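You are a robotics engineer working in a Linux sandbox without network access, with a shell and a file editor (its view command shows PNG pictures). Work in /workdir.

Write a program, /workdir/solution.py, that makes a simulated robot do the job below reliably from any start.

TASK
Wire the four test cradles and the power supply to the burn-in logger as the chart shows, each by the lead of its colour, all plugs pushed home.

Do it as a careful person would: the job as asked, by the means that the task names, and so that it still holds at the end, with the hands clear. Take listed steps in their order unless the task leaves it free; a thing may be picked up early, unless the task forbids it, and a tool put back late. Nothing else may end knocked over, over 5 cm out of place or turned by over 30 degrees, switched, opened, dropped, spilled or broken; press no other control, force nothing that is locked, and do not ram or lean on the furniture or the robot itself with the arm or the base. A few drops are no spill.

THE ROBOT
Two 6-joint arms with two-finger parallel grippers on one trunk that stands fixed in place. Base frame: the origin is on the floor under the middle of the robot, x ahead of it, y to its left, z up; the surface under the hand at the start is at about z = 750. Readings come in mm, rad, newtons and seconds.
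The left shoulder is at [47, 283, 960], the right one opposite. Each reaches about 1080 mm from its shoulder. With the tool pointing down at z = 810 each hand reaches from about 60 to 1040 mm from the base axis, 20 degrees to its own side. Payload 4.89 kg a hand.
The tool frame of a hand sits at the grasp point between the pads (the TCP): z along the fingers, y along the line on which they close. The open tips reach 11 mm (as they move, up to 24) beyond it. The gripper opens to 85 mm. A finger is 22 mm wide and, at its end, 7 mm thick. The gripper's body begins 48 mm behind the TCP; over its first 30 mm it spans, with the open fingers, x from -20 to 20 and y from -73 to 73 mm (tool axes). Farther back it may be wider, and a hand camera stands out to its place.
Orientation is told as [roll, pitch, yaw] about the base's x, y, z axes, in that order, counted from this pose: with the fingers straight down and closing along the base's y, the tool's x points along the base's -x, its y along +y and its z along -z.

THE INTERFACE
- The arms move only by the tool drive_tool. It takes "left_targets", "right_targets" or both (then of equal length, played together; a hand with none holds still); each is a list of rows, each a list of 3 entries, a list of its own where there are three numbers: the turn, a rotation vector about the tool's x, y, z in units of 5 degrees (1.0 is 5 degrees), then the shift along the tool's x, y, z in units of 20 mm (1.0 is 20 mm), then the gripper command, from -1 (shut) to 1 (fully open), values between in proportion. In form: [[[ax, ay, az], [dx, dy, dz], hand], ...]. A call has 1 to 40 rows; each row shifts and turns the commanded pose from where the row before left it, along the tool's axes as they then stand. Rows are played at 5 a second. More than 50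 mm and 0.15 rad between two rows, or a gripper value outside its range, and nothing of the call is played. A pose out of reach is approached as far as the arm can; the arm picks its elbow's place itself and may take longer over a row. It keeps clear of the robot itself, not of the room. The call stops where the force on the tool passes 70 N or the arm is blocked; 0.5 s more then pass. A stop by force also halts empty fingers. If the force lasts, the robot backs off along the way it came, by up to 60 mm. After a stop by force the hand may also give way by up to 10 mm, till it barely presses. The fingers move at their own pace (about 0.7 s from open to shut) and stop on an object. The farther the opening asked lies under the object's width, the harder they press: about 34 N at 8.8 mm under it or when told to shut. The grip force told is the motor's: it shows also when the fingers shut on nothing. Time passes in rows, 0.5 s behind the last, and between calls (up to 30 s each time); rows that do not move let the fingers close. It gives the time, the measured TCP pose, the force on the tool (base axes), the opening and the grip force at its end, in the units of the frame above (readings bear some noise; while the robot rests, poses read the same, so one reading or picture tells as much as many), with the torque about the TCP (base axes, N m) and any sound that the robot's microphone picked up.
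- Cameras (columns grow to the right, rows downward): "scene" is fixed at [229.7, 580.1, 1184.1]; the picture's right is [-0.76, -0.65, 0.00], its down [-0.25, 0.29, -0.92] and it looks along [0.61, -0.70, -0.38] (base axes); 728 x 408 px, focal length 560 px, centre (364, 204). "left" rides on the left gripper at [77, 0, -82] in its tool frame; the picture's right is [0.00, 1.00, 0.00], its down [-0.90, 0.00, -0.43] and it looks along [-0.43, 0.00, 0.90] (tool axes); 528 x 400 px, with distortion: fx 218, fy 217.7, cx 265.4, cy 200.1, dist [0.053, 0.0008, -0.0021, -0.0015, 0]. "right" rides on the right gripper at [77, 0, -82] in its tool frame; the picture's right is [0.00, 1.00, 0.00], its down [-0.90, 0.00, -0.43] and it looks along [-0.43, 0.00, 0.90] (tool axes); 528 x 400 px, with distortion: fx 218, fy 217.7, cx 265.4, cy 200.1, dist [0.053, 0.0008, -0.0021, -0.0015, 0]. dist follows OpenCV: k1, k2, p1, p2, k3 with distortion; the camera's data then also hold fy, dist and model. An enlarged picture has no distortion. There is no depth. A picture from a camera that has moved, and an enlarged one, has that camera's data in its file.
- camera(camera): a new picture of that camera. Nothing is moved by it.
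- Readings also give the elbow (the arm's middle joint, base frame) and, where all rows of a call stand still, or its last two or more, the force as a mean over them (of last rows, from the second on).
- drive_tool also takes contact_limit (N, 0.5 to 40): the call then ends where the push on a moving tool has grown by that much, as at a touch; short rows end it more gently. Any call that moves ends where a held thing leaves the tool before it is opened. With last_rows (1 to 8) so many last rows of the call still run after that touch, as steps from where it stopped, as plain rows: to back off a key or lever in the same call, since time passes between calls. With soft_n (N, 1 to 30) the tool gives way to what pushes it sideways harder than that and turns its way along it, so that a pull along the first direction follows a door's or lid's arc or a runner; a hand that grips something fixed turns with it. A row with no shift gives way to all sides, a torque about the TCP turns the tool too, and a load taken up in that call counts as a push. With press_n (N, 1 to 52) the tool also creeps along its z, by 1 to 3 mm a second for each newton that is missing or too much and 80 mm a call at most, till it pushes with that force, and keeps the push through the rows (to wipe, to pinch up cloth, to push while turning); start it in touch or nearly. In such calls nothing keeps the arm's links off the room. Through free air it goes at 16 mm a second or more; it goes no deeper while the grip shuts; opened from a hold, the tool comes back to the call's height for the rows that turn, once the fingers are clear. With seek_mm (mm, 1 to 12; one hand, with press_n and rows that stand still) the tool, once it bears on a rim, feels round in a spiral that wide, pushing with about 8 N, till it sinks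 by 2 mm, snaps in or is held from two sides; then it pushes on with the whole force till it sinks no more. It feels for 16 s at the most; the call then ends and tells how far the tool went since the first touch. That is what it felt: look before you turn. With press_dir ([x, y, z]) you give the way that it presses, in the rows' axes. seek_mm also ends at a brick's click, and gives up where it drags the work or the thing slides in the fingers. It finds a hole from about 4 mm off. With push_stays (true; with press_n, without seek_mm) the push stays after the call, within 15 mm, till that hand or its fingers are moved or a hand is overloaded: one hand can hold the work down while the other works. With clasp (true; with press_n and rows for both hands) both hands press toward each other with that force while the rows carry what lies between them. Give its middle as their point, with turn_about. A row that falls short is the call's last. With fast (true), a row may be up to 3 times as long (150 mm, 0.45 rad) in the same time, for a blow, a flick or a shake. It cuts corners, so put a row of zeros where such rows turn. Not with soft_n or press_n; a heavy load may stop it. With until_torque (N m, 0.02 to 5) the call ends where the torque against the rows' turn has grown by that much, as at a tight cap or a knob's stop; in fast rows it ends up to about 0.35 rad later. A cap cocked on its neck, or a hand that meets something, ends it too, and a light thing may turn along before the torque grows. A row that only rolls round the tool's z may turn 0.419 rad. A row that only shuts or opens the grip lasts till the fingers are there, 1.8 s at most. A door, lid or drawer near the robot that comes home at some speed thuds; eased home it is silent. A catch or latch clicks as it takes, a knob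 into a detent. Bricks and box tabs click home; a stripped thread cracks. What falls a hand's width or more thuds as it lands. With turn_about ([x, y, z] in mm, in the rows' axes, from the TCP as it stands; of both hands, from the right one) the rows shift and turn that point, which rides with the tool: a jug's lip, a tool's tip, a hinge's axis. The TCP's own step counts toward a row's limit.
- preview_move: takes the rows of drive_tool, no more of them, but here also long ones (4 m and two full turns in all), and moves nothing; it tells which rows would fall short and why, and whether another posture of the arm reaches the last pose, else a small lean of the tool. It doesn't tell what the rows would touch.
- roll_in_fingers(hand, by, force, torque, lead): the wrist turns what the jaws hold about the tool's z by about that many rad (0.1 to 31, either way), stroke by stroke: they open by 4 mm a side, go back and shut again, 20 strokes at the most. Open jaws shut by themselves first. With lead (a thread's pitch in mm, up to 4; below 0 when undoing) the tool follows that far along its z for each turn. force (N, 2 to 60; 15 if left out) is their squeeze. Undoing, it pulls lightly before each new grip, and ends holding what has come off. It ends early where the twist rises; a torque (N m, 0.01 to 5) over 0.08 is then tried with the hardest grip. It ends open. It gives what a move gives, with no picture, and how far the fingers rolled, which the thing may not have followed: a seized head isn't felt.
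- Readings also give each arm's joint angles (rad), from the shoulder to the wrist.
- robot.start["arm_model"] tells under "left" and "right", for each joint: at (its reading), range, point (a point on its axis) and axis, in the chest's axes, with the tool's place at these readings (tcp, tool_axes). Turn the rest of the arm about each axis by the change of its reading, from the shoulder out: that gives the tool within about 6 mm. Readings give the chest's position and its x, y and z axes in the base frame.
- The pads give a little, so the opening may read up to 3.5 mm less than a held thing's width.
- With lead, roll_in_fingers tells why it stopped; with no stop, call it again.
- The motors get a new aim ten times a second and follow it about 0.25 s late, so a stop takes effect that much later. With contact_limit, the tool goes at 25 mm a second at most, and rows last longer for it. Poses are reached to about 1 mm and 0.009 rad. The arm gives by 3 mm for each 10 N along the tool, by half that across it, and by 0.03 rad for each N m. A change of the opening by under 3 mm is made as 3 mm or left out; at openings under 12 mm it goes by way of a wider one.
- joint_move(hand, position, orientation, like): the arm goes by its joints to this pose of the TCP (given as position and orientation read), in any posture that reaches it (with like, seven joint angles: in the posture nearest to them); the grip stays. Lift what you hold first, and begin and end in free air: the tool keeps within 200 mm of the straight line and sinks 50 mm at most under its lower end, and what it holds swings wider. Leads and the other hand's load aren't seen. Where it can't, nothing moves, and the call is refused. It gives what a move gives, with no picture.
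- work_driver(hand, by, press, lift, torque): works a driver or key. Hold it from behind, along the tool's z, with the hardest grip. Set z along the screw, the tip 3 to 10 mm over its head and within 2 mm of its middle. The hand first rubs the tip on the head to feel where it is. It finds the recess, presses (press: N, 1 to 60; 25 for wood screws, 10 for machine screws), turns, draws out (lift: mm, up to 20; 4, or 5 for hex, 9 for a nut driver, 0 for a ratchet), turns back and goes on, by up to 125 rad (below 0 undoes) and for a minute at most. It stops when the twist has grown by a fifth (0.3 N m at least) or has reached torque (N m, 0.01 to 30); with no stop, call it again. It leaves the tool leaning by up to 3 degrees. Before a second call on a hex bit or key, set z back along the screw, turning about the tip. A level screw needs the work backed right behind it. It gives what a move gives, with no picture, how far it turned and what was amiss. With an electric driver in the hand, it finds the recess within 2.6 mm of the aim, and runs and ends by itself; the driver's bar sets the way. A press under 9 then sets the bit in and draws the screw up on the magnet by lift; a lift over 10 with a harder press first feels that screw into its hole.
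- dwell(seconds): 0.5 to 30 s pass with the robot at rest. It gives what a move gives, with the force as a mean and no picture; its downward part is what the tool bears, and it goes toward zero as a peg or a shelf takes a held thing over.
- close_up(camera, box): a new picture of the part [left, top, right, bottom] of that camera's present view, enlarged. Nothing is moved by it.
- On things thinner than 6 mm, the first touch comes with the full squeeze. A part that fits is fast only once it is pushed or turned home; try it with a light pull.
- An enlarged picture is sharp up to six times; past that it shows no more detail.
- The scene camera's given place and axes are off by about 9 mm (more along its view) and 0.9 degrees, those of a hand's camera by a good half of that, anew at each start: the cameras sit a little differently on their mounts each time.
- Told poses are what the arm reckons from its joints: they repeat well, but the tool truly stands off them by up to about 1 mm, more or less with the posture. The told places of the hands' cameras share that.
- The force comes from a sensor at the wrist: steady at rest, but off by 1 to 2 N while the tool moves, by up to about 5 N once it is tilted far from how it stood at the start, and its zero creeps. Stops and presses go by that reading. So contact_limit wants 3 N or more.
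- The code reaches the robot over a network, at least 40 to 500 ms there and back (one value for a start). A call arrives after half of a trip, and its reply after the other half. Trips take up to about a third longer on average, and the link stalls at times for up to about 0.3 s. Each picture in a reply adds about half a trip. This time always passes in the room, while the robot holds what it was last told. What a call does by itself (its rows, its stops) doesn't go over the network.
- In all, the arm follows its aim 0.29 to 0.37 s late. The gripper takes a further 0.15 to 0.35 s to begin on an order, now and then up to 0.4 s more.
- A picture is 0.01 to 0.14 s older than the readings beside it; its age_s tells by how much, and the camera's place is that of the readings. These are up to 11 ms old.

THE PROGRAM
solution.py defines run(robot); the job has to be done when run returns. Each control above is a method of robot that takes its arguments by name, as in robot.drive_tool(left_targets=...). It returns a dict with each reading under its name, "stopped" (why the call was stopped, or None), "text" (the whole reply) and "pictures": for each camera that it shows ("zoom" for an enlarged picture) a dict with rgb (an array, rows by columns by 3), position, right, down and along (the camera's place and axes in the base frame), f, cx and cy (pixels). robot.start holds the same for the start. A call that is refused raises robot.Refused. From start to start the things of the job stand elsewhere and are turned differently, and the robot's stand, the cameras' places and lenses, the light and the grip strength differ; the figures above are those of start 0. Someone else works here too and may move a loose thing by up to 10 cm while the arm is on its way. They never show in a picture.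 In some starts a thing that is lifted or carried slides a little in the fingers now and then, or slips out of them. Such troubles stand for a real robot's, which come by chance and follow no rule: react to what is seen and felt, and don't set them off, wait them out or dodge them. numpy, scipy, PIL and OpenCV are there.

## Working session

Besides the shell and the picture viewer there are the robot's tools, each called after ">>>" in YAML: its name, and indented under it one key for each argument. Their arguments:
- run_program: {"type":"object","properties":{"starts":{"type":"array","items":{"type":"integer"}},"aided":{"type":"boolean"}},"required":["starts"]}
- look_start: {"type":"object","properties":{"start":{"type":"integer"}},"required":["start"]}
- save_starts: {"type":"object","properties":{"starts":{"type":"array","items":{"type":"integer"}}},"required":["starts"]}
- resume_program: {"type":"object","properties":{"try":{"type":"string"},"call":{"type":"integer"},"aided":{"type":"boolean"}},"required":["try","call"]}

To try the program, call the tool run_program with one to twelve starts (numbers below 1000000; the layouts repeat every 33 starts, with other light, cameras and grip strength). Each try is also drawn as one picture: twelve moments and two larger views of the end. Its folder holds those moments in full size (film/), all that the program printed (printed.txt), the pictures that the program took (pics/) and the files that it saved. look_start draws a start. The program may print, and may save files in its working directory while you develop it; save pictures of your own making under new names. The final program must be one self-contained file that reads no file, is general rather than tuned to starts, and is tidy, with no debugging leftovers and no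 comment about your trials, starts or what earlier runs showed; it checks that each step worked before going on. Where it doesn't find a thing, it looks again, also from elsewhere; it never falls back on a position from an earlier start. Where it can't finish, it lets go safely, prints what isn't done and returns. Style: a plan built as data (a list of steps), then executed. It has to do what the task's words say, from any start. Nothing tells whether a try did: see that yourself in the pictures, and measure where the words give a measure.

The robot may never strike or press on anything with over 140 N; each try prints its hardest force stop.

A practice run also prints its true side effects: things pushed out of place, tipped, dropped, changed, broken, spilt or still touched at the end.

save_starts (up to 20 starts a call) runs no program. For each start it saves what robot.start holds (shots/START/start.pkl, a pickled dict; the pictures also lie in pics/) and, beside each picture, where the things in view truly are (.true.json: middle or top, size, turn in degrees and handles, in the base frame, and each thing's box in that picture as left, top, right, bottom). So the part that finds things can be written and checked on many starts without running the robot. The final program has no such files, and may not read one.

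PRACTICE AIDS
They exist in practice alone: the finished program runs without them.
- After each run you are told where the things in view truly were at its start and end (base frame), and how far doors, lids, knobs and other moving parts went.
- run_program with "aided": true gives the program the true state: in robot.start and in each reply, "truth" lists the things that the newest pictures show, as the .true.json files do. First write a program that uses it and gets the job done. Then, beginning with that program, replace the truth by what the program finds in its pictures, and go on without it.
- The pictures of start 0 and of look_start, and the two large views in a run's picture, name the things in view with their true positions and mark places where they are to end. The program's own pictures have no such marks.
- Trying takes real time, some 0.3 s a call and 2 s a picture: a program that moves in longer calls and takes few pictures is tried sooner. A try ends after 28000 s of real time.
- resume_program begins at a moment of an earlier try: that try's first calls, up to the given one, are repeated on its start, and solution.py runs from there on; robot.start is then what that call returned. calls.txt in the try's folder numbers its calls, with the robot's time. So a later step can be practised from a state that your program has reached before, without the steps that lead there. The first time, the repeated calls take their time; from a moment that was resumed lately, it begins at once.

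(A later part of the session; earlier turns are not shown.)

```bash
cd /workdir; cat src/10_core.py src/20_calib.py
```

```text
"""Wire the four test cradles and the power supply to the burn-in logger.

The hand cameras are first calibrated against the fingers they ride with. They then find the
sockets, read the chart and map the leads, and from that a list of steps is built. Each step takes
one plug, measures how it sits in the fingers and pushes it into its socket until it snaps home. A
plug that cannot be taken or carried as it lies is first moved to a free spot.

Lengths are in mm and angles in degrees; places are in the base frame unless a name says otherwise.
"""
import functools
import itertools
import math
from collections import Counter, defaultdict, namedtuple

import cv2
import numpy as np
from scipy.ndimage import distance_transform_edt, gaussian_filter, map_coordinates, maximum_filter
from scipy.optimize import least_squares, linear_sum_assignment
from scipy.spatial.transform import Rotation
from scipy.stats import theilslopes

BENCH_Z = 750.0
SIDES = {"left": 1, "right": -1}


class Trouble(Exception):
    """A step that did not work out."""


# ---------------------------------------------------------------------------------------- geometry

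TOOL_DOWN = np.diag([-1.0, 1.0, -1.0])
UP = np.array([0.0, 0.0, 1.0])


def turn(roll=0.0, pitch=0.0, yaw=0.0):
    return Rotation.from_euler("xyz", [roll, pitch, yaw], degrees=True).as_matrix()


def heading(yaw):
    return np.array([math.cos(math.radians(yaw)), math.sin(math.radians(yaw))])


def bearing(vector):
    return math.degrees(math.atan2(vector[1], vector[0]))


def wrap(angle):
    return (angle + 180.0) % 360.0 - 180.0


def grid(xs, ys):
    """All pairs of xs and ys, as rows."""
    return np.stack(np.meshgrid(xs, ys, indexing="ij"), -1).reshape(-1, 2)


class Pose:
    """A place of the tool, with its roll, pitch and yaw counted from fingers straight down."""

    def __init__(self, at, roll=0.0, pitch=0.0, yaw=0.0):
        self.at = np.array(at, float)
        self.angles = np.array([roll, pitch, yaw], float)
        self.axes = turn(roll, pitch, yaw) @ TOOL_DOWN

    @classmethod
    def putting(cls, tool_point, at, roll=0.0, pitch=0.0, yaw=0.0):
        """The pose that brings a point of the tool frame to a place."""
        return cls(at - turn(roll, pitch, yaw) @ TOOL_DOWN @ tool_point, roll, pitch, yaw)

    def shifted(self, by):
        return Pose(self.at + by, *self.angles)

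    def world(self, tool_points):
        return self.at + np.asarray(tool_points) @ self.axes.T


class Shot:
    """An undistorted picture with the place and axes (right, down, along) of its camera."""

    def __init__(self, picture, eye, axes):
        self.rgb = np.asarray(picture["rgb"], np.float32)
        self.f = picture["f"]
        self.centre = np.array([picture["cx"], picture["cy"]])
        self.eye, self.axes = eye, axes

    def project(self, points):
        seen = (points - self.eye) @ self.axes
        return self.f * seen[..., :2] / np.maximum(seen[..., 2:], 1.0) + self.centre

    def ray(self, pixel):
        return self.axes @ np.append((pixel - self.centre) / self.f, 1.0)

    def shows(self, pixels):
        return ((pixels >= 1) & (pixels <= np.array(self.rgb.shape[1::-1]) - 2)).all(-1)

    def clear_of_fingers(self, points):
        seen = (points - self.eye) @ self.axes
        return seen[..., 1] < 0.13 * seen[..., 2]

    def rectified(self, points, smooth=False):
        """The colours at a 2-D array of points, and which of them lie in the picture."""
        pixels = self.project(points).astype(np.float32)
        rgb = self.rgb
        if smooth:
            rgb = cv2.GaussianBlur(rgb, (0, 0), 0.3 * self.f / (self.eye[2] - BENCH_Z))
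        return cv2.remap(rgb, pixels, None, cv2.INTER_LINEAR, borderMode=cv2.BORDER_REPLICATE), self.shows(pixels)


# ------------------------------------------------------------------------------------------- robot

CAMERA_EYE = np.array([77.0, 0.0, -82.3])
CAMERA_AXES = np.array([[0.0, 1.0, 0.0], [-0.90283, 0.0, -0.43], [-0.43, 0.0, 0.90283]]).T
FULL_GAP = 85.0


def finger_length(gap):
    """How far the finger tips stand beyond the TCP."""
    return math.sqrt(56.9 ** 2 - (gap / 2 - 5.87) ** 2) - 32.6


class Hand:
    """One arm with its gripper and camera."""

    def __init__(self, rig, name):
        self.rig, self.name, self.side = rig, name, SIDES[name]
        self.aim = self.pose
        self.asked_gap = FULL_GAP
        self.idle_force = self.force
        self.eye, self.eye_axes = CAMERA_EYE, CAMERA_AXES
        self.lens = rig.robot.start["pictures"][name]
        model = rig.robot.start["arm_model"][name]
        joints = np.array(model["point"]) + rig.reading["chest position"]
        hinge = np.array(model["axis"][1])
        tool = np.array(model["tcp"]) + rig.reading["chest position"]
        self.shoulder = joints[0]
        self.sideways = hinge @ (tool - joints[0])
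        self.length = sum(np.linalg.norm(np.cross(joints[k] - joints[j], hinge))
                          for j, k in ((1, 3), (3, 4)))
        self.wrist_link = abs((joints[6] - joints[5]) @ model["axis"][5])
        self.wrist_back = abs((tool - joints[5]) @ model["axis"][6])

    @property
    def pose(self):
        reading = self.rig.reading
        return Pose(reading[self.name + "_position"], *np.degrees(reading[self.name + "_orientation"]))

    @property
    def gap(self):
        return self.rig.reading[self.name + "_finger_gap"]

    @property
    def force(self):
        return np.array(self.rig.reading[self.name + "_wrist_force"])

    def spare_reach(self, pose):
        """By how much the arm could stretch beyond this pose; negative if it cannot take it."""
        wrist = pose.at - self.wrist_back * pose.axes[:, 2] - self.shoulder
        swing = bearing(wrist) - math.degrees(math.asin(self.sideways / math.hypot(*wrist[:2])))
        if abs(pose.angles[2] - swing) > 165:
            return -100.0
        hinge = np.append(heading(swing + 90), 0.0)
        link = np.cross(pose.axes[:, 2], hinge)
        forearm_end = wrist - self.sideways * hinge - self.wrist_link * link / np.linalg.norm(link)
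        return self.length - np.linalg.norm(forearm_end)

    def wrist_yaw(self, at, yaw):
        """That turn of a heading which lies within the wrist's range at this place."""
        swing = bearing(at[:2] - self.shoulder[:2]) + self.side * 9
        return swing + wrap(yaw - swing)

    def rows(self, start, goal, count):
        """So many rows that lead straight from one pose to another."""
        poses = [Pose(start.at + share * (goal.at - start.at), *(start.angles + share * (goal.angles - start.angles)))
                 for share in np.linspace(0, 1, count + 1)]
        return [[(Rotation.from_matrix(at.axes.T @ then.axes).as_rotvec(degrees=True) / 5).tolist(),
                 (at.axes.T @ (then.at - at.at) / 20).tolist(), self.grip_command()]
                for at, then in zip(poses, poses[1:])]

    def grip_command(self):
        return float(2 * self.asked_gap / FULL_GAP - 1)

    def still(self, count):
        return [[[0.0] * 3, [0.0] * 3, self.grip_command()] for _ in range(count)]

    def move(self, *way, step=45.0, **options):
        """Go through the poses; tells whether the move ran to its end."""
        return self.rig.move(*({self: pose} for pose in way), step=step, **options)

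    def grip(self, gap):
        self.asked_gap = gap
        self.rig.drive({self: self.still(2)})

    def picture(self, box):
        """An enlarged picture of a box of the camera's view."""
        height, width = self.lens["rgb"].shape[:2]
        box = np.clip(np.round(box), 0, [width, height, width, height]).astype(int)
        if min(box[2:] - box[:2]) < 20:
            raise Trouble("the place is out of the camera's view")
        return self.rig.call("close_up", camera=self.name, box=box.tolist())["pictures"]["zoom"]

    def shot(self, box):
        picture, pose = self.picture(box), self.pose
        return Shot(picture, pose.world(self.eye), pose.axes @ self.eye_axes)

    def look(self, points):
        """A shot that frames these points."""
        pose = self.pose
        seen = (np.asarray(points) - pose.world(self.eye)) @ pose.axes @ self.eye_axes
        seen = seen[:, :2] / seen[:, 2:]
        seen *= 1 + self.lens["dist"][0] * (seen ** 2).sum(1, keepdims=True)
        pixels = self.lens["f"] * seen + [self.lens["cx"], self.lens["cy"]]
        return self.shot(np.concatenate([pixels.min(0), pixels.max(0)]))


class Rig:
    """The robot, its newest readings and the sounds that it has heard."""

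    def __init__(self, robot):
        self.robot = robot
        self.reading = dict(robot.start)
        self.sounds = []
        self.hands = [Hand(self, name) for name in SIDES]

    def other(self, hand):
        return self.hands[hand is self.hands[0]]

    def call(self, control, **arguments):
        reply = getattr(self.robot, control)(**arguments)
        self.reading.update(reply)
        self.sounds += [line for line in reply["text"].splitlines() if line.startswith("heard")]
        return reply

    def drive(self, rows, **options):
        """Play rows for one hand or both; tells whether all of them were played."""
        for first in range(0, max(map(len, rows.values())), 40):
            part = {hand.name + "_targets": own[first:first + 40] for hand, own in rows.items()}
            if self.call("drive_tool", **part, **options)["stopped"]:
                for hand in rows:
                    hand.aim = hand.pose
                return False
        return True

    def move(self, *stages, step=45.0, **options):
        """Lead one hand or both in step through stages, each of which gives their poses.

        Tells whether they arrived. Their aims are kept close to what the arms read.
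        """
        rows, starts = defaultdict(list), {hand: hand.aim for hand in stages[0]}
        for goals in stages:
            count = max(max(np.linalg.norm(goal.at - starts[hand].at) / step,
                            np.linalg.norm(goal.angles - starts[hand].angles) / 7.5, 1) for hand, goal in goals.items())
            for hand, goal in goals.items():
                rows[hand] += hand.rows(starts[hand], goal, math.ceil(count))
            starts = goals
        if not self.drive(rows, **options):
            return False
        arrived = True
        for hand, goal in stages[-1].items():
            pose = hand.pose
            if np.linalg.norm(pose.at - goal.at) > 4:
                hand.aim, arrived = pose, False
            else:
                hand.aim = Pose(goal.at + 0.4 * (pose.at - goal.at),
                                *(goal.angles + 0.4 * wrap(pose.angles - goal.angles)))
        return arrived


# ------------------------------------------------------------------------------- camera calibration

# Edges of a finger pad: both ends as (x, y beyond the inner face, z behind the tip), the way out of
# the pad's face, and whether the picture grows brighter (1), darker (-1) or either (0) that way.
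PAD_EDGES = [
    ((11.0, 1.47, 5.0), (11.0, 1.47, 34.0), (0, -1, 0), -1),
    ((11.0, 6.53, 12.0), (11.0, 6.53, 28.0), (0, 1, 0), -1),
    ((11.0, 2.5, 37.19), (11.0, 5.5, 37.19), (0, 0, -1), -1),
    ((11.0, 1.0, 3.15), (11.0, 5.5, 3.15), (0, 0, 1), 0),
    ((5.0, -0.15, 0.0), (-5.0, -0.15, 0.0), (0, 0, 1), 1),
    ((-10.65, -0.15, 6.0), (-10.65, -0.15, 33.0), (-1, 0, 0), 1),
]


class PadOutline:
    """Points along the edges of both pads, to be matched with one picture of them."""

    def __init__(self, picture, gap):
        self.shot = Shot(picture, CAMERA_EYE, CAMERA_AXES)
        self.grey = gaussian_filter(self.shot.rgb.mean(2), 1.0)
        rows = []
        for side, (first, last, out, sign) in itertools.product((1, -1), PAD_EDGES):
            mirror = np.array([1, side, 1])
            ends = (np.array([first, last]) * [1, 1, -1] + [0, gap / 2, finger_length(gap)]) * mirror
            rows += [(*point, *(ends[1] - ends[0]) / 20, *out * mirror, sign)
                     for point in np.linspace(*ends, 12)]
        self.points, self.along, self.out, self.sign = np.split(np.array(rows), [3, 6, 9], 1)

    def pixels(self, mount, points):
        self.shot.eye, self.shot.axes = mounted(mount)
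        return self.shot.project(points)

    def normals(self, mount):
        at = self.pixels(mount, self.points)
        normal = (self.pixels(mount, self.points + self.along) - at)[:, ::-1] * [1, -1]
        normal /= np.linalg.norm(normal, axis=1, keepdims=True)
        outward = self.pixels(mount, self.points + self.out) - at
        return at, normal * np.sign((normal * outward).sum(1, keepdims=True))

    def contrast(self, shifts):
        """How well the outline lies on edges of the picture for each shift of the camera."""
        _, normal = self.normals(np.zeros(6))
        light = np.log(self.grey + 10)
        slope = np.dstack([gaussian_filter(light, 2.0, order=order) for order in ((0, 1), (1, 0))])
        at = self.pixels(np.zeros(6), self.points - shifts[:, None]).astype(np.float32)
        rise = (cv2.remap(slope, at, None, cv2.INTER_LINEAR) * normal).sum(2)
        sign = self.sign.ravel()
        return np.clip(np.where(sign == 0, abs(rise), rise * sign), -0.05, 0.06).sum(1)

    def match(self, mount, reach):
        """Find the edge next to each point; gives the distances to them as a function of the mount."""
        at, normal = self.normals(mount)
        offsets = np.arange(-reach - 1, reach + 1.01, 0.5)
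        line = at[:, None] + normal[:, None] * offsets[:, None]
        profile = map_coordinates(self.grey, [line[..., 1], line[..., 0]], order=1, mode="nearest")
        rise = profile[:, 2:] - profile[:, :-2]
        rise = np.where(self.sign == 0, abs(rise), rise * self.sign)
        best = 1 + rise[:, 1:-1].argmax(1)
        before, peak, after = (rise[np.arange(len(at)), best + k] for k in (-1, 0, 1))
        fine = np.clip(0.5 * (before - after) / np.minimum(before - 2 * peak + after, -1e-6), -1, 1)
        edge = at + normal * (offsets[best + 1] + 0.5 * fine)[:, None]
        found = (peak > 2.5) & self.shot.shows(at)
        return lambda trial: ((self.pixels(trial, self.points) - edge) * normal).sum(1)[found]


def mounted(mount):
    """The camera's place and axes in the tool frame for a shift (mm) and a turn (degrees)."""
    return CAMERA_EYE + mount[:3], CAMERA_AXES @ Rotation.from_rotvec(mount[3:], degrees=True).as_matrix()


def fit_mount(outlines):
    """The camera's mount that fits the pads best, and the share of their points that it explains."""
    across = np.arange(-11.0, 11.1)
    shifts = np.array(list(itertools.product(across, across, np.arange(-24.0, 24.1, 2.0)))) @ CAMERA_AXES.T
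    mount = np.append(shifts[sum(outline.contrast(shifts) for outline in outlines).argmax()], np.zeros(3))
    for reach in (7, 4, 2.5):
        matches = [outline.match(mount, reach) for outline in outlines]
        fit = least_squares(lambda trial: np.concatenate([match(trial) for match in matches]),
                            mount, loss="cauchy", f_scale=0.5, max_nfev=15)
        mount = fit.x
    return mount, (abs(fit.fun) < 0.7).sum() / sum(len(outline.points) for outline in outlines)


def calibrate_cameras(rig):
    """Find how each camera sits on its hand, with the fingers held against a plain background."""
    waiting = list(rig.hands)
    for x, y, pitch in ((450, 350, 22), (430, 300, 32), (520, 300, 5), (480, 240, 15)):
        outlines = {hand: [] for hand in waiting}
        for gap, box in ((FULL_GAP, (75, 170, 455, 400)), (45.0, (135, 185, 395, 380))):
            for hand in waiting:
                hand.asked_gap = gap
            rig.move({hand: Pose([x, hand.side * y, 1020], pitch=pitch) for hand in waiting})
            rig.drive({hand: hand.still(4) for hand in waiting})
            for hand in waiting:
                outlines[hand].append(PadOutline(hand.picture(box), hand.gap))
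        for hand, views in outlines.items():
            mount, share = fit_mount(views)
            if share > 0.6 and np.linalg.norm(mount[3:]) < 2.5:
                hand.eye, hand.eye_axes = mounted(mount)
                waiting.remove(hand)
        if not waiting:
            return
    raise Trouble("the hand cameras could not be calibrated")
```

```bash
cd /workdir; cat src/30_bench.py src/40_row.py
```

```text
# ------------------------------------------------------------------------------ plugs and the bench

# Width and length of a plug's body, then length, width and height of its shell.
Kind = namedtuple("Kind", "name width length shell shell_width shell_height")
WIDE = Kind("wide", 17.0, 26.0, 9.0, 12.0, 4.5)
NARROW = Kind("narrow", 13.0, 25.0, 7.0, 8.3, 2.5)
ROUND = Kind("round", 11.0, 26.0, 10.0, 5.5, 5.5)
KINDS = (WIDE, NARROW, ROUND)
PLUG_HEIGHT = 9.0
RELIEF = 10.0
CORD = 4.0
CORD_LENGTH = 400.0

# A loose plug: at is the middle of its body's front face, yaw the way that its shell points, and
# width its breadth as it lies, which is less than its kind's if it stands on its edge.
Plug = namedtuple("Plug", "colour kind at yaw width fit")

# Logarithms of the ratios of red, green and blue between a coloured lead and the bench.
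TINTS = {"red": (0.75, -0.31, -0.43), "yellow": (0.56, 0.31, -0.88), "blue": (-0.46, -0.02, 0.48)}
COLOURS = (*TINTS, "white", "black")


def ramp(value, low, high):
    return np.clip((value - low) / (high - low), 0.0, 1.0)


def placed(points, at, yaw):
    """Points given as (ahead, to the left) of a place and heading, in the base frame."""
    return np.asarray(at)[..., :2] + np.asarray(points) @ np.array([heading(yaw), heading(yaw + 90)])


def middle_of(plug):
    return placed([-plug.kind.length / 2, 0], plug.at, plug.yaw)


def tail_of(plug):
    return placed([-plug.kind.length - RELIEF, 0], plug.at, plug.yaw)


def distances(points, line):
    """How far each of the points is from the nearest point of a line."""
    return np.linalg.norm(np.asarray(points)[:, None] - line, axis=2).min(1)


def fouling(anchor, places, line):
    """How badly a cord that runs straight from an anchor to each of the places would cross or graze a line."""
    ways, points = places - anchor, line - anchor
    lengths = np.linalg.norm(ways, axis=1, keepdims=True) + 1
    share, aside = ways @ points.T / lengths ** 2, ways[:, ::-1] * [-1, 1] @ points.T / lengths
    beside = abs(share - 0.5) < 0.5
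    crossings = ((aside[:, 1:] * aside[:, :-1] < 0) & beside[:, 1:]).sum(1)
    return crossings + (ramp(55 * share - abs(aside), 0, 55 * abs(share) + 1) * beside).max(1)


def disc(diameter):
    return cv2.getStructuringElement(cv2.MORPH_ELLIPSE, (diameter, diameter))


def bluishness(rgb):
    return np.log((rgb[..., 2] + 1) / (rgb[..., 0] + 1))


def bare_bench(rgb, seen):
    """The picture as it would look without the leads."""
    cast = bluishness(rgb)
    coloured = (abs(cast - np.median(cast[seen])) > 0.5).astype(np.uint8)
    plain = seen & (cv2.dilate(coloured, disc(5)) == 0)
    nearest = distance_transform_edt(~plain, return_distances=False, return_indices=True)
    mirrored = np.clip(2 * nearest - np.indices(seen.shape), 0, np.reshape(seen.shape, (2, 1, 1)) - 1)
    source = np.where(plain[tuple(mirrored)], mirrored, nearest)
    return cv2.medianBlur(rgb[tuple(source)].astype(np.uint8), 51).astype(np.float32)


def colour_likeness(rgb, background, close):
    """How much each pixel looks like the lead of each colour, from 0 to 1."""
    ratio = np.log(rgb + 8) - np.log(background + 8)
    light = ratio.mean(2)
    tint = ratio - light[..., None]
    strength = np.linalg.norm(tint, axis=2) + 1e-6
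    likeness = {}
    for colour, wanted in TINTS.items():
        size = np.linalg.norm(wanted)
        share = tint @ wanted / size
        likeness[colour] = ramp(share / size, 0.15, 0.8) * ramp(share / strength, 0.8, 0.9)
    plain = 1 - cv2.dilate(ramp(strength, 0.2, 0.35), disc(3))
    # Shadows keep the bench's bluish cast, which black and white plastic do not have.
    neutral = gaussian_filter((bluishness(background) - bluishness(rgb)) * (plain > 0.8), 0.6)
    likeness["white"] = plain * ramp(light, 0.1, 0.36) * np.maximum(ramp(neutral, -0.02, 0.06), ramp(rgb.min(2), 215, 240))
    black = ramp(neutral + 0.1 * ramp(-light, 0.55, 1.0), 0.025, 0.08)
    if not close:
        taken = cv2.dilate(((plain < 0.5) | (likeness["white"] > 0.5)).astype(np.uint8), disc(3))
        streak = cv2.morphologyEx(np.where(taken, -1.0, light), cv2.MORPH_BLACKHAT, disc(11))
        black = np.maximum.reduce([black, ramp(neutral - 0.08 * light, 0.02, 0.08), ramp(streak, 0.2, 0.35)])
    likeness["black"] = plain * ramp(-light, 0.08, 0.36) * black
    likeness["blend"] = ramp(strength, 0.2, 0.45) * (1 - np.maximum.reduce(list(likeness.values())))
    return likeness


class Bench:
    """A map of the bench in front of the boxes, seen from above, with cells of one millimetre."""

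    def __init__(self, face, middle):
        self.face = face
        self.corner = np.round([face - 300, middle - 600])
        self.cells = self.corner + np.indices((299, 1200)).transpose(1, 2, 0)
        shape = self.cells.shape[:2]
        self.shade = np.zeros((*shape, 3), np.float32)
        self.likeness = {colour: np.zeros(shape, np.float32) for colour in (*COLOURS, "blend")}
        self.slant = np.full((*shape, 2), np.inf)
        self.top = np.zeros(shape, bool)

    def sample(self, layer, points):
        index = np.asarray(points - self.corner, np.float32)
        rows = index.reshape(-1, index.shape[-2], 2)[..., ::-1]
        values = cv2.remap(np.asarray(layer, np.float32), np.ascontiguousarray(rows), None, cv2.INTER_LINEAR)
        return values.reshape(index.shape[:-1] + layer.shape[2:])

    def add(self, shot, close=False):
        """Enter a shot where it looks down more steeply than the earlier ones, or everywhere."""
        points = np.dstack([self.cells, np.full(self.top.shape, BENCH_Z + PLUG_HEIGHT / 2)])
        rgb, seen = shot.rectified(points, smooth=True)
        seen &= shot.clear_of_fingers(points)
        if not seen.any():
            return
        part = tuple(slice(index.min(), index.max() + 1) for index in np.nonzero(seen))
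        rgb, seen = rgb[part], seen[part]
        background = bare_bench(rgb, seen)
        slant = (self.cells[part] - shot.eye[:2]) / (shot.eye[2] - BENCH_Z)
        use = seen & (close | (np.linalg.norm(slant, axis=2) < np.linalg.norm(self.slant[part], axis=2)))
        cast = bluishness(background)
        top = cast > np.percentile(cast[seen], 70) - 0.2
        self.slant[part][use], self.top[part][use] = slant[use], top[use]
        self.shade[part][use] = ((rgb + 8) / (background + 8))[use]
        for colour, likeness in colour_likeness(rgb, background, close).items():
            self.likeness[colour][part][use] = likeness[use]

    def others(self, colour):
        return np.maximum.reduce([layer for name, layer in self.likeness.items() if name != colour])

    def fit_plug(self, colour, kind, middle, width):
        """The plug of this kind that best explains the map round a place."""
        own, others = self.likeness[colour], self.others(colour)
        slant = self.slant[tuple(np.round(middle - self.corner).astype(int))]
        best = (-np.inf, middle, 0.0)
        for shifts, turns in ((np.arange(-8, 8.1, 2), np.arange(0, 360, 10)),
                              (np.arange(-2, 2.1, 0.5), np.arange(-8, 8.1, 2)),
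                              (np.arange(-0.6, 0.7, 0.2), np.arange(-2, 2.1, 0.5))):
            places = best[1] + grid(shifts, shifts)
            for yaw in best[2] + turns:
                half_length = kind.length / 2 + 3 * abs(slant @ heading(yaw))
                half_width = width / 2 + 3 * abs(slant @ heading(yaw + 90))
                inside, outside, tail = (placed(points, places[:, None], yaw)
                                         for points in plug_template(half_length, half_width, colour != "white"))
                fit = ((self.sample(own, inside) + 0.4 * self.sample(others, inside)).mean(1) * 0.8
                       + (self.sample(own, tail) + 0.3 * self.sample(others, tail)).mean(1) * 0.2
                       - self.sample(own, outside).mean(1) * 0.8)
                best = max(best, (fit.max(), places[fit.argmax()], yaw), key=lambda entry: entry[0])
        fit, middle, yaw = best
        return Plug(colour, kind, middle + heading(yaw) * kind.length / 2, wrap(yaw), width, fit)

    def plug_at(self, colour, kind, middle):
        """The plug round a place, lying flat or, if that fits clearly worse, standing on its edge."""
        flat = self.fit_plug(colour, kind, middle, kind.width)
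        if flat.fit > 0.75:
            return flat
        standing = self.fit_plug(colour, kind, middle, PLUG_HEIGHT)
        return max(flat, standing._replace(fit=standing.fit - 0.1), key=lambda plug: plug.fit)

    def blobs(self, colour):
        """The places where a lead's colour is too thick for a cord, the thickest first."""
        inner = cv2.erode(self.top.astype(np.uint8), np.ones((1, 41)))
        thick = gaussian_filter(self.likeness[colour], 4.5) * inner
        peaks = np.argwhere((thick == cv2.dilate(thick, np.ones((25, 25)))) & (thick > 0.42))
        return [self.corner + peak for peak in sorted(peaks, key=lambda peak: -thick[tuple(peak)])[:6]]

    def find_plugs(self, colour, kinds):
        """The loose plugs of a lead, one for each of these kinds as far as they can be seen."""
        fits = [[self.plug_at(colour, kind, middle) for kind in kinds] for middle in self.blobs(colour)]
        if not fits:
            return []
        rows, columns = linear_sum_assignment([[-plug.fit for plug in row] for row in fits])
        return [fits[row][column] for row, column in zip(rows, columns) if fits[row][column].fit > 0.45]

    def cord_of(self, plug, length):
        """Places and headings along the cord behind a plug, as far as it can be followed."""
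        own = gaussian_filter(self.likeness[plug.colour], 1.2) + 0.4 * self.others(plug.colour)
        at, yaw, trail = tail_of(plug), plug.yaw, []
        bends = np.arange(-24, 25, 4)
        for _ in range(int(length / 5)):
            ahead = np.array([at - np.outer(np.arange(2, 13, 2), heading(yaw + bend)) for bend in bends])
            support = self.sample(own, ahead).mean(1) - 0.002 * abs(bends)
            if support.max() < 0.3:
                break
            yaw += bends[support.argmax()]
            at = at - 5 * heading(yaw)
            trail.append((at, yaw))
        return trail

    def trace(self, first, last):
        """Points along a loose lead, from one of its plugs to the other."""
        start, end = tail_of(first), tail_of(last)
        offsets = np.arange(-110.0, 110.1)
        stations = np.linspace(start, end, 134)[:, None] + np.outer(offsets, heading(bearing(end - start) + 90))
        own = gaussian_filter(self.likeness[first.colour] + 0.35 * self.others(first.colour), 1.5)
        bend = 0.03 * (offsets[:, None] - offsets) ** 2
        total, sources = -abs(offsets), []
        for gain in self.sample(own, stations):
            sources.append((total - bend).argmax(1))
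            total = (total - bend).max(1) + gain
        k, cord = (total - abs(offsets)).argmax(), []
        for points, source in zip(stations[::-1], sources[::-1]):
            cord.insert(0, points[k])
            k = source[k]
        return np.vstack([np.linspace(first.at, start, 12)[1:-1], gaussian_filter(cord, (2.5, 0), mode="nearest"),
                          np.linspace(end, last.at, 12)[1:-1]])

    def covered(self, line, other):
        """For each point of a traced lead, how surely another one lies over it there."""
        shades = self.sample(self.shade, line)
        own = np.median(shades, 0)
        towards = np.median(self.sample(self.shade, other), 0) - own
        return ramp((shades - own) @ towards / (towards @ towards), 0.3, 0.9) * (distances(line, other) < 5)

    def overlying(self, line, others):
        """The start of a traced lead as far as it can be lifted off others that it lies over, if any."""
        under = sum(self.covered(line, other) for other in others) > 0.3
        free = line[:np.argmax(np.append(under[:-11], True))]
        hidden = np.vstack([other[self.covered(other, line) > 0.3] for other in others])
        over = np.flatnonzero(distances(free, hidden) < 4) if len(hidden) else []
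        return free[:over[-1] + 1 + distances(free[over[-1]:], np.vstack(others)).argmax()] if len(over) else None

    def near(self, points, distance):
        """The cells that lie within a distance of a line through points."""
        mask = np.ones(self.top.shape, np.uint8)
        line = np.round((np.reshape(points, (-1, 2)) - self.corner)[:, ::-1]).astype(np.int32)
        cv2.polylines(mask, [np.vstack([line[:1], line])], False, 0)
        return cv2.distanceTransform(mask, cv2.DIST_L2, 5) <= distance

    def footprint(self, plug, margin):
        """The cells that a plug covers."""
        ahead, aside = np.moveaxis(placed(self.cells - plug.at, [0, 0], -plug.yaw), -1, 0)
        kind = plug.kind
        body = (ahead < margin) & (ahead > -kind.length - margin) & (abs(aside) < plug.width / 2 + margin)
        return body | ((ahead < kind.shell + margin) & (ahead > -kind.length - RELIEF)
                       & (abs(aside) < np.where(ahead > 0, kind.shell_width / 2, 3.5) + margin))


def plug_template(half_length, half_width, shell_differs):
    """Points just inside a plug's body, just outside it and along its tail, from the body's middle."""
    def rim(margin):
        along, across = half_length + margin, half_width + margin
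        shoulder = np.linspace(4.4, max(half_width - 1.5, 4.4), 3)
        parts = [grid(np.linspace(-1, 1, 9) * (half_length - 2.5), [-across, across]),
                 grid([-along], np.append(shoulder, -shoulder))]
        if margin < 0 or shell_differs:
            parts.append(grid([along], np.linspace(-1, 1, 5) * (half_width - 2)))
        return np.vstack(parts)
    return (np.vstack([rim(-0.8), rim(-2.5)]), np.vstack([rim(0.8), rim(2.5)]),
            grid(-half_length - np.arange(2, 18, 3), [-0.8, 0.8]))


# ---------------------------------------------------------------------------- sockets and the chart

SOCKET_COUNTS = {WIDE: 4, NARROW: 4, ROUND: 2}
SOCKET_PLAY = 1.4
BOX_HEIGHT = 57.0
SWATCH_COLUMNS = (180, 300)

# One socket in one shot: where it meets the boxes' front plane, and the label under it.
Sighting = namedtuple("Sighting", "hand eye at kind label")


class Socket:
    """A socket with its label and its place as each arm reckons it."""

    def __init__(self, kind, label, places):
        self.kind, self.label, self.places = kind, label, places
        self.at = np.mean(list(places.values()), 0)

    def place(self, hand):
        return self.places.get(hand, self.at)


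def ink(grey, size):
    """How much darker each pixel is than the ground round it, from 0 to 1."""
    grey = gaussian_filter(grey, 0.7)
    return 1 - grey / np.maximum(cv2.morphologyEx(grey, cv2.MORPH_CLOSE, np.ones((size, size))), 1)


def patches(mask):
    """The connected parts of a mask, each as (its mask, left, top, width, height, area)."""
    count, labels, stats, _ = cv2.connectedComponentsWithStats(mask.astype(np.uint8))
    return [(labels == k, *stats[k]) for k in range(1, count) if stats[k, 4] > 12]


def glyph(darkness):
    """A printed character, cut out and scaled so that its size and weight do not matter."""
    rows, columns = np.nonzero(darkness > 0.5 * darkness.max())
    cut = darkness[rows.min():rows.max() + 1, columns.min():columns.max() + 1]
    cut = gaussian_filter(cv2.resize(cut, (16, 20), interpolation=cv2.INTER_LINEAR), 0.8).ravel()
    return (cut - cut.mean()) / (np.linalg.norm(cut - cut.mean()) + 1e-6)


def supply_front(shot):
    """The middle of the yellow power supply's lower front edge, or None."""
    cells = np.indices((250, 700)).transpose(1, 2, 0) * 2.0 + [600, -700]
    points = np.dstack([cells, np.full(cells.shape[:2], BENCH_Z)])
    rgb, seen = shot.rectified(points)
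    yellow = seen & (bluishness(rgb) < -0.55) & (rgb[..., 1] > 0.65 * rgb[..., 0])
    yellow = cv2.morphologyEx(yellow.astype(np.uint8), cv2.MORPH_OPEN, np.ones((1, 3)))
    yellow = cv2.morphologyEx(yellow, cv2.MORPH_CLOSE, np.ones((5, 21)))
    found = patches(cv2.morphologyEx(yellow, cv2.MORPH_OPEN, np.ones((21, 21))))
    if not found:
        return None
    box = cells[max(found, key=lambda patch: patch[5])[0]]
    front = box[box[:, 0] < box[:, 0].min() + 7]
    return np.array([front[:, 0].min() - 2, front[:, 1].mean()])


def sight_sockets(hand, shot, face):
    """The sockets that a shot shows on the front plane."""
    cell = 1 / 3
    heights, sides = np.meshgrid(np.arange(BENCH_Z + BOX_HEIGHT, BENCH_Z, -cell),
                                 shot.eye[1] + np.arange(160, -160, -cell), indexing="ij")
    points = np.dstack([np.full(sides.shape, face), sides, heights])
    rgb, seen = shot.rectified(points)
    darkness = ink(rgb.max(2), 33) * (cv2.erode(seen.astype(np.uint8), np.ones((1, 31))) > 0)
    sightings = []
    for mask, left, top, width, height, area in patches(darkness > 0.35):
        size = np.array([width, height]) * cell - SOCKET_PLAY
        kind = min(KINDS, key=lambda kind: abs(size - kind[4:]).sum())
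        under = darkness[top + height + 9:top + height + 90, max(left + width // 2 - 30, 0):left + width // 2 + 30]
        if (abs(size - kind[4:]).max() < 1.8 and area > 0.7 * width * height
                and (under > 0.35).sum() * cell ** 2 > 40):
            weight = cv2.dilate(mask.astype(np.uint8), disc(5)) * ramp(darkness / darkness[mask].mean(), 0.3, 0.8)
            at = np.tensordot(weight, points, 2) / weight.sum()
            sightings.append(Sighting(hand, shot.eye, at, kind, glyph(under)))
    return sightings


def triangulate(groups):
    """The places of sockets that lie on one level line across the bench, from their sightings."""
    def misses(values):
        out = []
        for side, group in zip(values[2:], groups):
            for seen in group:
                ray = seen.at - seen.eye
                out.append(np.cross([values[0], side, values[1]] - seen.eye, ray / np.linalg.norm(ray)))
        return np.ravel(out)

    first = groups[0][0].at
    values = least_squares(misses, [first[0], first[2], *(group[0].at[1] for group in groups)],
                           loss="soft_l1", f_scale=0.5).x
    return [np.array([values[0], side, values[1]]) for side in values[2:]]


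def gather_sockets(sightings):
    """Sockets from left to right, each from the sightings that agree on it."""
    level = np.median([seen.at[2] for seen in sightings])
    groups = []
    for seen in sorted(sightings, key=lambda seen: -seen.at[1]):
        if abs(seen.at[2] - level) < 8:
            if not groups or groups[-1][-1].at[1] - seen.at[1] > 15:
                groups.append([])
            groups[-1].append(seen)
    places = [{} for _ in groups]
    for hand in {seen.hand for group in groups for seen in group}:
        own = {k: [seen for seen in group if seen.hand is hand] for k, group in enumerate(groups)}
        own = {k: group for k, group in own.items() if group}
        if any(len(group) > 1 for group in own.values()):
            for k, place in zip(own, triangulate(list(own.values()))):
                places[k][hand] = place
    return [Socket(max(KINDS, key=[seen.kind for seen in group].count),
                   np.mean([seen.label for seen in group], 0), place)
            for group, place in zip(groups, places) if place]


def straightened_chart(shot):
    """The chart, with its column of swatches made upright and put at SWATCH_COLUMNS; or None."""
    rgb = np.ascontiguousarray(shot.rgb[::-1, ::-1])
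    smooth = cv2.GaussianBlur(rgb, (0, 0), 0.8)
    vivid = (smooth.min(2) < 0.6 * smooth.max(2) - 8).astype(np.uint8)
    bars = [(mask, left, width) for mask, left, _, width, height, area
            in patches(cv2.morphologyEx(vivid, cv2.MORPH_CLOSE, np.ones((1, 91))))
            if width > 40 and 3 < width / height < 10 and area > 0.6 * width * height]
    swatches = max(([mask for mask, start, length in bars if abs(start - left) + abs(length - width) < 0.3 * width]
                    for _, left, width in bars), key=len, default=[])
    if len(swatches) < 2:
        return None
    mask = np.any(swatches, 0)
    rows = np.nonzero(mask.sum(1) > 40)[0]
    left, right = (np.polyval(theilslopes(ends, rows)[:2], np.arange(len(rgb)))[:, None]
                   for ends in (mask[rows].argmax(1), mask.shape[1] - mask[rows, ::-1].argmax(1)))
    first, last = SWATCH_COLUMNS
    columns = left + (right - left) * (np.arange(first + last) - first) / (last - first)
    pixels = np.dstack([columns, np.indices(columns.shape)[0]]).astype(np.float32)
    chart = cv2.remap(rgb, pixels, None, cv2.INTER_LINEAR, borderMode=cv2.BORDER_REPLICATE)
    return (chart + 8) / (np.median(chart[rows, first - 9:first - 4], (0, 1)) + 8)


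def chart_lines(chart):
    """The chart's lines: the colour of each one's swatch and the characters that end its two texts."""
    first, last = SWATCH_COLUMNS
    darkness = ink(chart.mean(2), 25)
    darkness /= np.percentile(darkness[chart[:, first + 5].min(1) < 0.5, last + 10:last + 100], 95)
    letters = sorted(patches(darkness > 0.5), key=lambda patch: patch[1])
    lines = []
    for source, left, top, width, height, _ in letters:
        band = slice(top, top + height)
        gaps = darkness[band, np.r_[first - 12:first - 3, last + 4:last + 13]].max(0) < 0.5
        if not (first - 28 < left + width < first - 9 and 6 < height < 30 and gaps.sum() > 10):
            continue
        target, edge = None, last + 10
        for mask, start, high, length, tall, _ in letters:
            if last + 6 < start < edge + 13 and top < high + tall / 2 < top + height + 2 and 0.5 < tall / height < 1.5:
                target, edge = mask, start + length
        if edge > last + 60:
            swatch = np.median(chart[band, first + 3:first + 12], (0, 1))
            lines.append((np.log(swatch), *(glyph(darkness * cv2.dilate(mask.astype(np.uint8), disc(3)))
                                            for mask in (source, target))))
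    return lines


def read_chart(shot, sockets):
    """The two sockets that each colour of lead is to join, or None if the chart cannot be read."""
    chart = straightened_chart(shot)
    lines = [] if chart is None else chart_lines(chart)
    if len(lines) != len(COLOURS):
        return None
    swatches, sources, inputs = (np.array(column) for column in zip(*lines))
    inks = np.vstack([np.array(list(TINTS.values())) - 0.45, np.zeros(3), np.full(3, -1.2)])
    colours = [COLOURS[k] for k in linear_sum_assignment(np.linalg.norm(swatches[:, None] - inks, axis=2))[1]]
    wiring = {colour: [] for colour in colours}
    for kind, characters in ((NARROW, sources), (WIDE, inputs)):
        choice = [socket for socket in sockets if socket.kind is kind]
        match = characters @ np.array([socket.label for socket in choice]).T
        for line, k in zip(*linear_sum_assignment(-match)):
            if match[line, k] < 0.45:
                return None
            wiring[colours[line]].append(choice[k])
    if sorted(map(len, wiring.values())) != [0, 2, 2, 2, 2]:
        return None
    supply = [socket for socket in sockets if socket.kind is ROUND]
    return {colour: ends or supply for colour, ends in wiring.items()}
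```

```bash
cd /workdir; cat src/50_grips.py src/60_held.py src/65_plan.py
```

```text
# ------------------------------------------------------------------------------------------- grips

# The outer outline of a finger: how far it stands beyond the pad's face, how far above the tip.
FINGER_OUTLINE = [(0, 0), (2.3, 0), (4.7, 0), (7, 0), (7, 5), (10.5, 6.5), (14.5, 8), (15, 14), (15, 20), (15, 27),
                  (15, 33), (19, 37), (23, 40), (27, 43), (32, 44), (37, 51), (41, 60), (46, 73), (52, 85)]
BEST_PITCH = -15.0
CARRY_Z = BENCH_Z + 58.0

# A way to take a lead, with the finger tips at a height over the bench. A firm grip can push the plug home.
Grip = namedtuple("Grip", "hand pose opening width height firm cost")


@functools.lru_cache(maxsize=None)
def gripper_points(opening, width):
    """Points on the gripper, and on the way of its closing fingers, in the tool frame."""
    tip = finger_length(width)
    outline = [(opening / 2 + out, up) for out, up in FINGER_OUTLINE]
    outline += [(half, 0) for half in np.arange(width / 2 + 2.5, opening / 2, 1.5)]
    points = [(x, side * half, tip - up) for half, up in outline for side in (1, -1) for x in np.linspace(-11, 11, 7)]
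    points += [(x, y, tip - up) for up, half_x, half_y in ((45, 19.5, 20), (70, 21, 40), (100, 37.5, 40))
               for x, y in grid([-half_x, half_x], [-half_y, 0, half_y])]
    points += [CAMERA_EYE + (x, y, 25) for x, y in grid([-25, 0, 25], [-25, 0, 25])]
    return np.array(points)


def gripping_pose(hand, at, yaw, opening, width, roll, pitch, height):
    """The pose with the finger tips astride a place and their lowest corner at a height over the bench."""
    tips = np.array([0, 0, finger_length(width)])
    sunk = (opening / 2 + 7) * abs(math.sin(math.radians(roll))) + 11 * abs(math.sin(math.radians(pitch)))
    return Pose.putting(tips, np.append(at, BENCH_Z + height + sunk), roll, pitch, hand.wrist_yaw(at, yaw))


def regripped(grip, opening, roll, height, aside=0.0):
    """The pose of a grip with another opening, lean and height, moved sideways to the left."""
    _, pitch, yaw = grip.pose.angles
    at = placed([0, aside], grip.pose.world([0, 0, finger_length(grip.width)]), yaw)
    return gripping_pose(grip.hand, at, yaw, opening, grip.width, roll, pitch, height)


def body_grips(hand, plug):
    """Grips on the plug's body: square ones, then raised, leaning and reversed ones."""
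    width = plug.width
    styles = [(0, pitch, 0, abs(pitch - BEST_PITCH) / 8) for pitch in (BEST_PITCH, -22, -8, 0)]
    styles += [(0, pitch, CORD + 0.6, 10.5 - pitch / 8) for pitch in (0, -6)]
    styles += [(side * roll, 0, 0, cost) for side in (1, -1)
               for roll, cost in ((6, 4.2), (10, 5), (13, 5.6), (15, 6), (17, 8), (19, 11))]
    for (roll, pitch, height, cost), play, back, aside, flip in itertools.product(
            styles, (9, 6.5, 4.5), (14.5, 17, 9, 22, 3), (0, 1.5, -1.5), (0, 180)):
        upper_tip = (width + play + 7) * abs(math.sin(math.radians(roll)))
        if upper_tip > 7.5 or abs(aside) > play / 2 - 1.7 or (flip and pitch not in (0, BEST_PITCH)):
            continue
        pose = gripping_pose(hand, placed([-back, aside], plug.at, plug.yaw), plug.yaw + flip,
                             width + play, width, roll, pitch, height)
        yield Grip(hand, pose, width + play, width, height, not flip and 14 < back < 20,
                   cost + 3 * max(upper_tip - 5.8, 0) + (9 - play) / 2.5 + abs(back - 14.5) / 4 + abs(aside) / 3 + flip / 360)


def cord_grips(hand, trail):
    """Grips on the cord, the nearer to the plug the better."""
    for (k, (at, yaw)), roll, play, flip in itertools.product(enumerate(trail[:-2]), (0, 7, -7), (10, 7), (0, 180)):
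        pose = gripping_pose(hand, at, yaw + flip, CORD + play, CORD, roll, 0, 0)
        yield Grip(hand, pose, CORD + play, CORD, 0, False, 7 + k / 3 + abs(roll) / 4 + (10 - play) / 3 + flip / 360)


def room_for(grip, bench, heights):
    """How far the gripper stays above all that is in its way, at the grip and a little beside it."""
    points = grip.pose.world(gripper_points(grip.opening, grip.width))
    return [(points[:, 2] - BENCH_Z - bench.sample(layer, points[:, :2])).min() for layer in heights]


def raised(pose, height):
    """The pose with its finger tips at another height."""
    return Pose([*pose.at[:2], height + finger_length(PLUG_HEIGHT)], *pose.angles)


def moved(pose, plug, at, yaw):
    """The pose that brings a plug, held at that pose, to another place and heading."""
    change = yaw - plug.yaw
    place = placed(pose.at[:2] - plug.at, at, change)
    return Pose(np.append(place, pose.at[2]), *(pose.angles + [0, 0, change]))


# -------------------------------------------------------------------------- the plug in the fingers

EDGE_RADIUS = 1.5


class Hold(namedtuple("Hold", "front pitch")):
    """The middle of the plug's front face in the tool frame, and the tool's pitch that keeps it level."""

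    def pose(self, at, yaw=0.0):
        return Pose.putting(self.front, at, pitch=self.pitch, yaw=yaw)

    def points(self, offsets):
        """Points given from the front face (ahead, to the left, up), in the tool frame."""
        return self.front + np.asarray(offsets) @ turn(pitch=self.pitch) @ TOOL_DOWN

    def slid(self, up, tilt):
        """The hold after the plug has risen between the pads and tipped its nose up."""
        pivot = self.points([-14, 0, up])
        tipped = Hold(pivot, self.pitch + tilt)
        return tipped._replace(front=tipped.points([14, 0, 0]))


def plug_height(plug):
    return PLUG_HEIGHT + plug.kind.width - plug.width


def held_width(hand, plug):
    """The plug's breadth between the fingers, which tells whether it is held flat or on its edge."""
    return PLUG_HEIGHT if hand.gap < PLUG_HEIGHT + 1 else plug.kind.width


def expected_hold(pose, plug, bench_z=BENCH_Z):
    """How a plug that lies on the bench comes to sit in fingers that close at this pose."""
    front = (np.append(plug.at, bench_z + plug_height(plug) / 2) - pose.at) @ pose.axes
    across = np.append(heading(pose.angles[2] + 90), 0.0) @ pose.axes
    return Hold(front - across * front[1] / across[1], pose.angles[1])


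def standing_out(rgb, colour):
    """A measure that is higher on a lead of this colour than on the grey things behind it."""
    light = np.log(rgb + 10)
    if colour in TINTS:
        return np.clip((light - light.mean(-1, keepdims=True)) @ TINTS[colour] / np.sum(np.square(TINTS[colour])), 0, 0.7)
    return light.mean(-1) * (1 if colour == "white" else -1)


def outline_rows(shot, plug, hold):
    """The picture's rows that bound a held plug's body, at its rear and at its front."""
    corners = grid([-EDGE_RADIUS, EDGE_RADIUS - plug.kind.length], np.array([-1, 1]) * (plug_height(plug) / 2 - EDGE_RADIUS))
    points = hold.points(np.insert(corners, 1, 0, axis=1))
    rows, rim = shot.project(points)[:, 1], EDGE_RADIUS * shot.f / ((points - shot.eye) @ shot.axes[:, 2])
    return (rows - rim).min(), (rows + rim).max()


def seen_hold(hand, plug, hold):
    """The hold that fits the plug's outline in a picture of the fingers, starting from an expected one."""
    shot = Shot(hand.picture([198, 190, 330, 290]), hand.eye, hand.eye_axes)
    layer = gaussian_filter(standing_out(shot.rgb, plug.colour), 1.0)
    rows = np.arange(len(layer), dtype=float)
    ends = hold.points([[0, 0, 0], [-plug.kind.length, 0, 0]])
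    middle = np.polyval(np.polyfit(*shot.project(ends).T[::-1], 1), rows)
    scale = shot.f / ((ends.mean(0) - shot.eye) @ shot.axes[:, 2])

    def edges(offsets, sign):
        columns = middle[:, None] + scale * offsets
        values = map_coordinates(layer, np.broadcast_arrays(rows[:, None], columns), order=1, mode="nearest")
        rise = np.pad(np.median(sign * (values[6:] - values[:-6]), 1), 3)
        return 19 * gaussian_filter(np.clip(rise, 0, 0.2) * (rise == maximum_filter(rise, 9)), 1.5)

    shoulder = np.linspace(max(plug.width / 2 - 3.5, 3.2), plug.width / 2 - 1.2, 5)
    rear = (edges(shoulder, 1) + edges(-shoulder, 1)) / 2
    front = edges(np.linspace(-1, 1, 15) * (plug.width / 2 - 1.5), -1)

    def fit(slide):
        first, last = outline_rows(shot, plug, hold.slid(*slide))
        return (math.sqrt(np.interp(first, rows, rear)) + math.sqrt(np.interp(last, rows, front))
                - abs(slide) @ [0.06, 0.02])

    return hold.slid(*max(grid(np.arange(-5, 11, 0.25), np.arange(-40, 21, 1.0)), key=fit))


def seated_contrast(shot, colour, socket):
    """How clearly a shot shows a plug of this colour standing in a socket."""
    half = socket.kind.width / 2
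    along = np.linspace(-socket.kind.length + 4, -4, 9)

    def strip(sides):
        points = socket.at + np.insert(grid(along, sides), 2, PLUG_HEIGHT / 2, axis=1)
        return np.median(standing_out(shot.rectified(points[None])[0], colour))

    return max(strip(shift + np.linspace(-1, 1, 3) * (half - 3))
               - max(strip([shift + side * (half + 9)]) for side in (1, -1)) for shift in range(-4, 5, 2))


# ---------------------------------------------------------------------------------------- the plan

# The steps: lay a lead out straight in a lane, and push one of its plugs home in a socket.
LayOut = namedtuple("LayOut", "colour lane")
PlugIn = namedtuple("PlugIn", "colour socket")

LANE_DEPTHS = (236.0, 190.0, 140.0)
LAID_SPAN = CORD_LENGTH - 6
PATIENCE = 12


class Lane:
    """A place for a straight lead, at a depth before the boxes, on the left or the right of their row."""

    def __init__(self, face, middle, depth, side):
        self.depth, self.side = depth, side
        self.centre = np.array([face - depth, middle + 26 + side * 252])
        self.line = self.centre + np.linspace([0, -240], [0, 240], 97)

    def laid(self, plug, end):
        """A plug as it lies at the left (1) or right (-1) end of the lane."""
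        return plug._replace(at=self.centre + [0, end * (LAID_SPAN / 2 + RELIEF + plug.kind.length)], yaw=90.0 * end)


def lane_misfit(lane, sockets, middle):
    """Leads belong on the side of their sockets, and the longer their loop will be, the farther from the boxes."""
    first, second = (socket.at[1] for socket in sockets)
    loop = (CORD_LENGTH - 0.6 * abs(first - second)) / 2
    shallow = (LANE_DEPTHS[0] - lane.depth) / 100
    return 3 * (lane.side * ((first + second) / 2 - middle) < 0) + shallow ** 2 * (loop - 95) / 10


def hindrance(bench, line, other):
    """How much a lead that is still to be moved gets in the way of lifting this one."""
    if line is None or other is None:
        return 5.0 * (line is None)
    crowded = ramp(-distances(line[[4, -5]], other), -40, -8).sum()
    return 20 * ramp(bench.covered(line, other).sum(), 0.3, 1.0) + bench.covered(line, other).sum() / 5 + crowded


def sorting_steps(job, colours, lanes):
    """The order in which to lift these leads, those on top before those beneath, and a lane for each."""
    lines = job.lines()
    misfit = {colour: np.array([lane_misfit(lane, job.wiring[colour], job.middle) for lane in lanes]) for colour in colours}
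    blocks = {colour: np.array([10 * ramp(-distances(lane.line, line).min(), -28, -6) ** 2 for lane in lanes])
              for colour, line in lines.items()}
    hindered = {(first, later): hindrance(job.bench, lines.get(first), lines.get(later)) + 6 * (job.attempts[first] // 4)
                for first, later in itertools.permutations(colours, 2)}

    def rated(order):
        costs = np.reshape([misfit[colour] + sum(blocks.get(later, 0) for later in order[k + 1:])
                            for k, colour in enumerate(order)], (-1, len(lanes)))
        rows, columns = linear_sum_assignment(costs)
        cost = costs[rows, columns].sum() + sum(hindered[pair] for pair in itertools.combinations(order, 2))
        return cost, [LayOut(colour, lanes[k]) for colour, k in zip(order, columns)]

    return min(map(rated, itertools.permutations(colours)), key=lambda entry: entry[0])[1]


def make_plan(job):
    """The list of the steps that are left, but for those that have failed too often.

    A lead that is plugged in would come to lie over the loose ones and catch them. So all are first
    sorted into lanes beyond the reach of the loops, and then plugged in from the nearest lane to the
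    farthest. Each one's inner end goes first, which draws the other end along instead of pushing it over.
    """
    lanes = [Lane(job.face, job.middle, depth, side) for depth in LANE_DEPTHS for side in SIDES.values()]
    loose = [colour for colour in job.wiring if len(job.loose_ends(colour)) == 2]
    laid = {colour: lane for colour in loose for lane in lanes if job.finished(LayOut(colour, lane))}
    sorting = sorting_steps(job, [colour for colour in loose if colour not in laid],
                            [lane for lane in lanes if lane not in laid.values()])
    laid.update(sorting)

    def rank(end):
        lane = laid.get(end.colour)
        return job.attempts[end] // 5, (lane.depth, lane.side, lane.side * end.socket.at[1]) if lane else ()

    plugging = [end for colour in job.wiring for end in job.loose_ends(colour) if job.attempts[end] < PATIENCE]
    return [step for step in sorting if not job.seated and job.attempts[step.colour] < PATIENCE] + sorted(plugging, key=rank)
```

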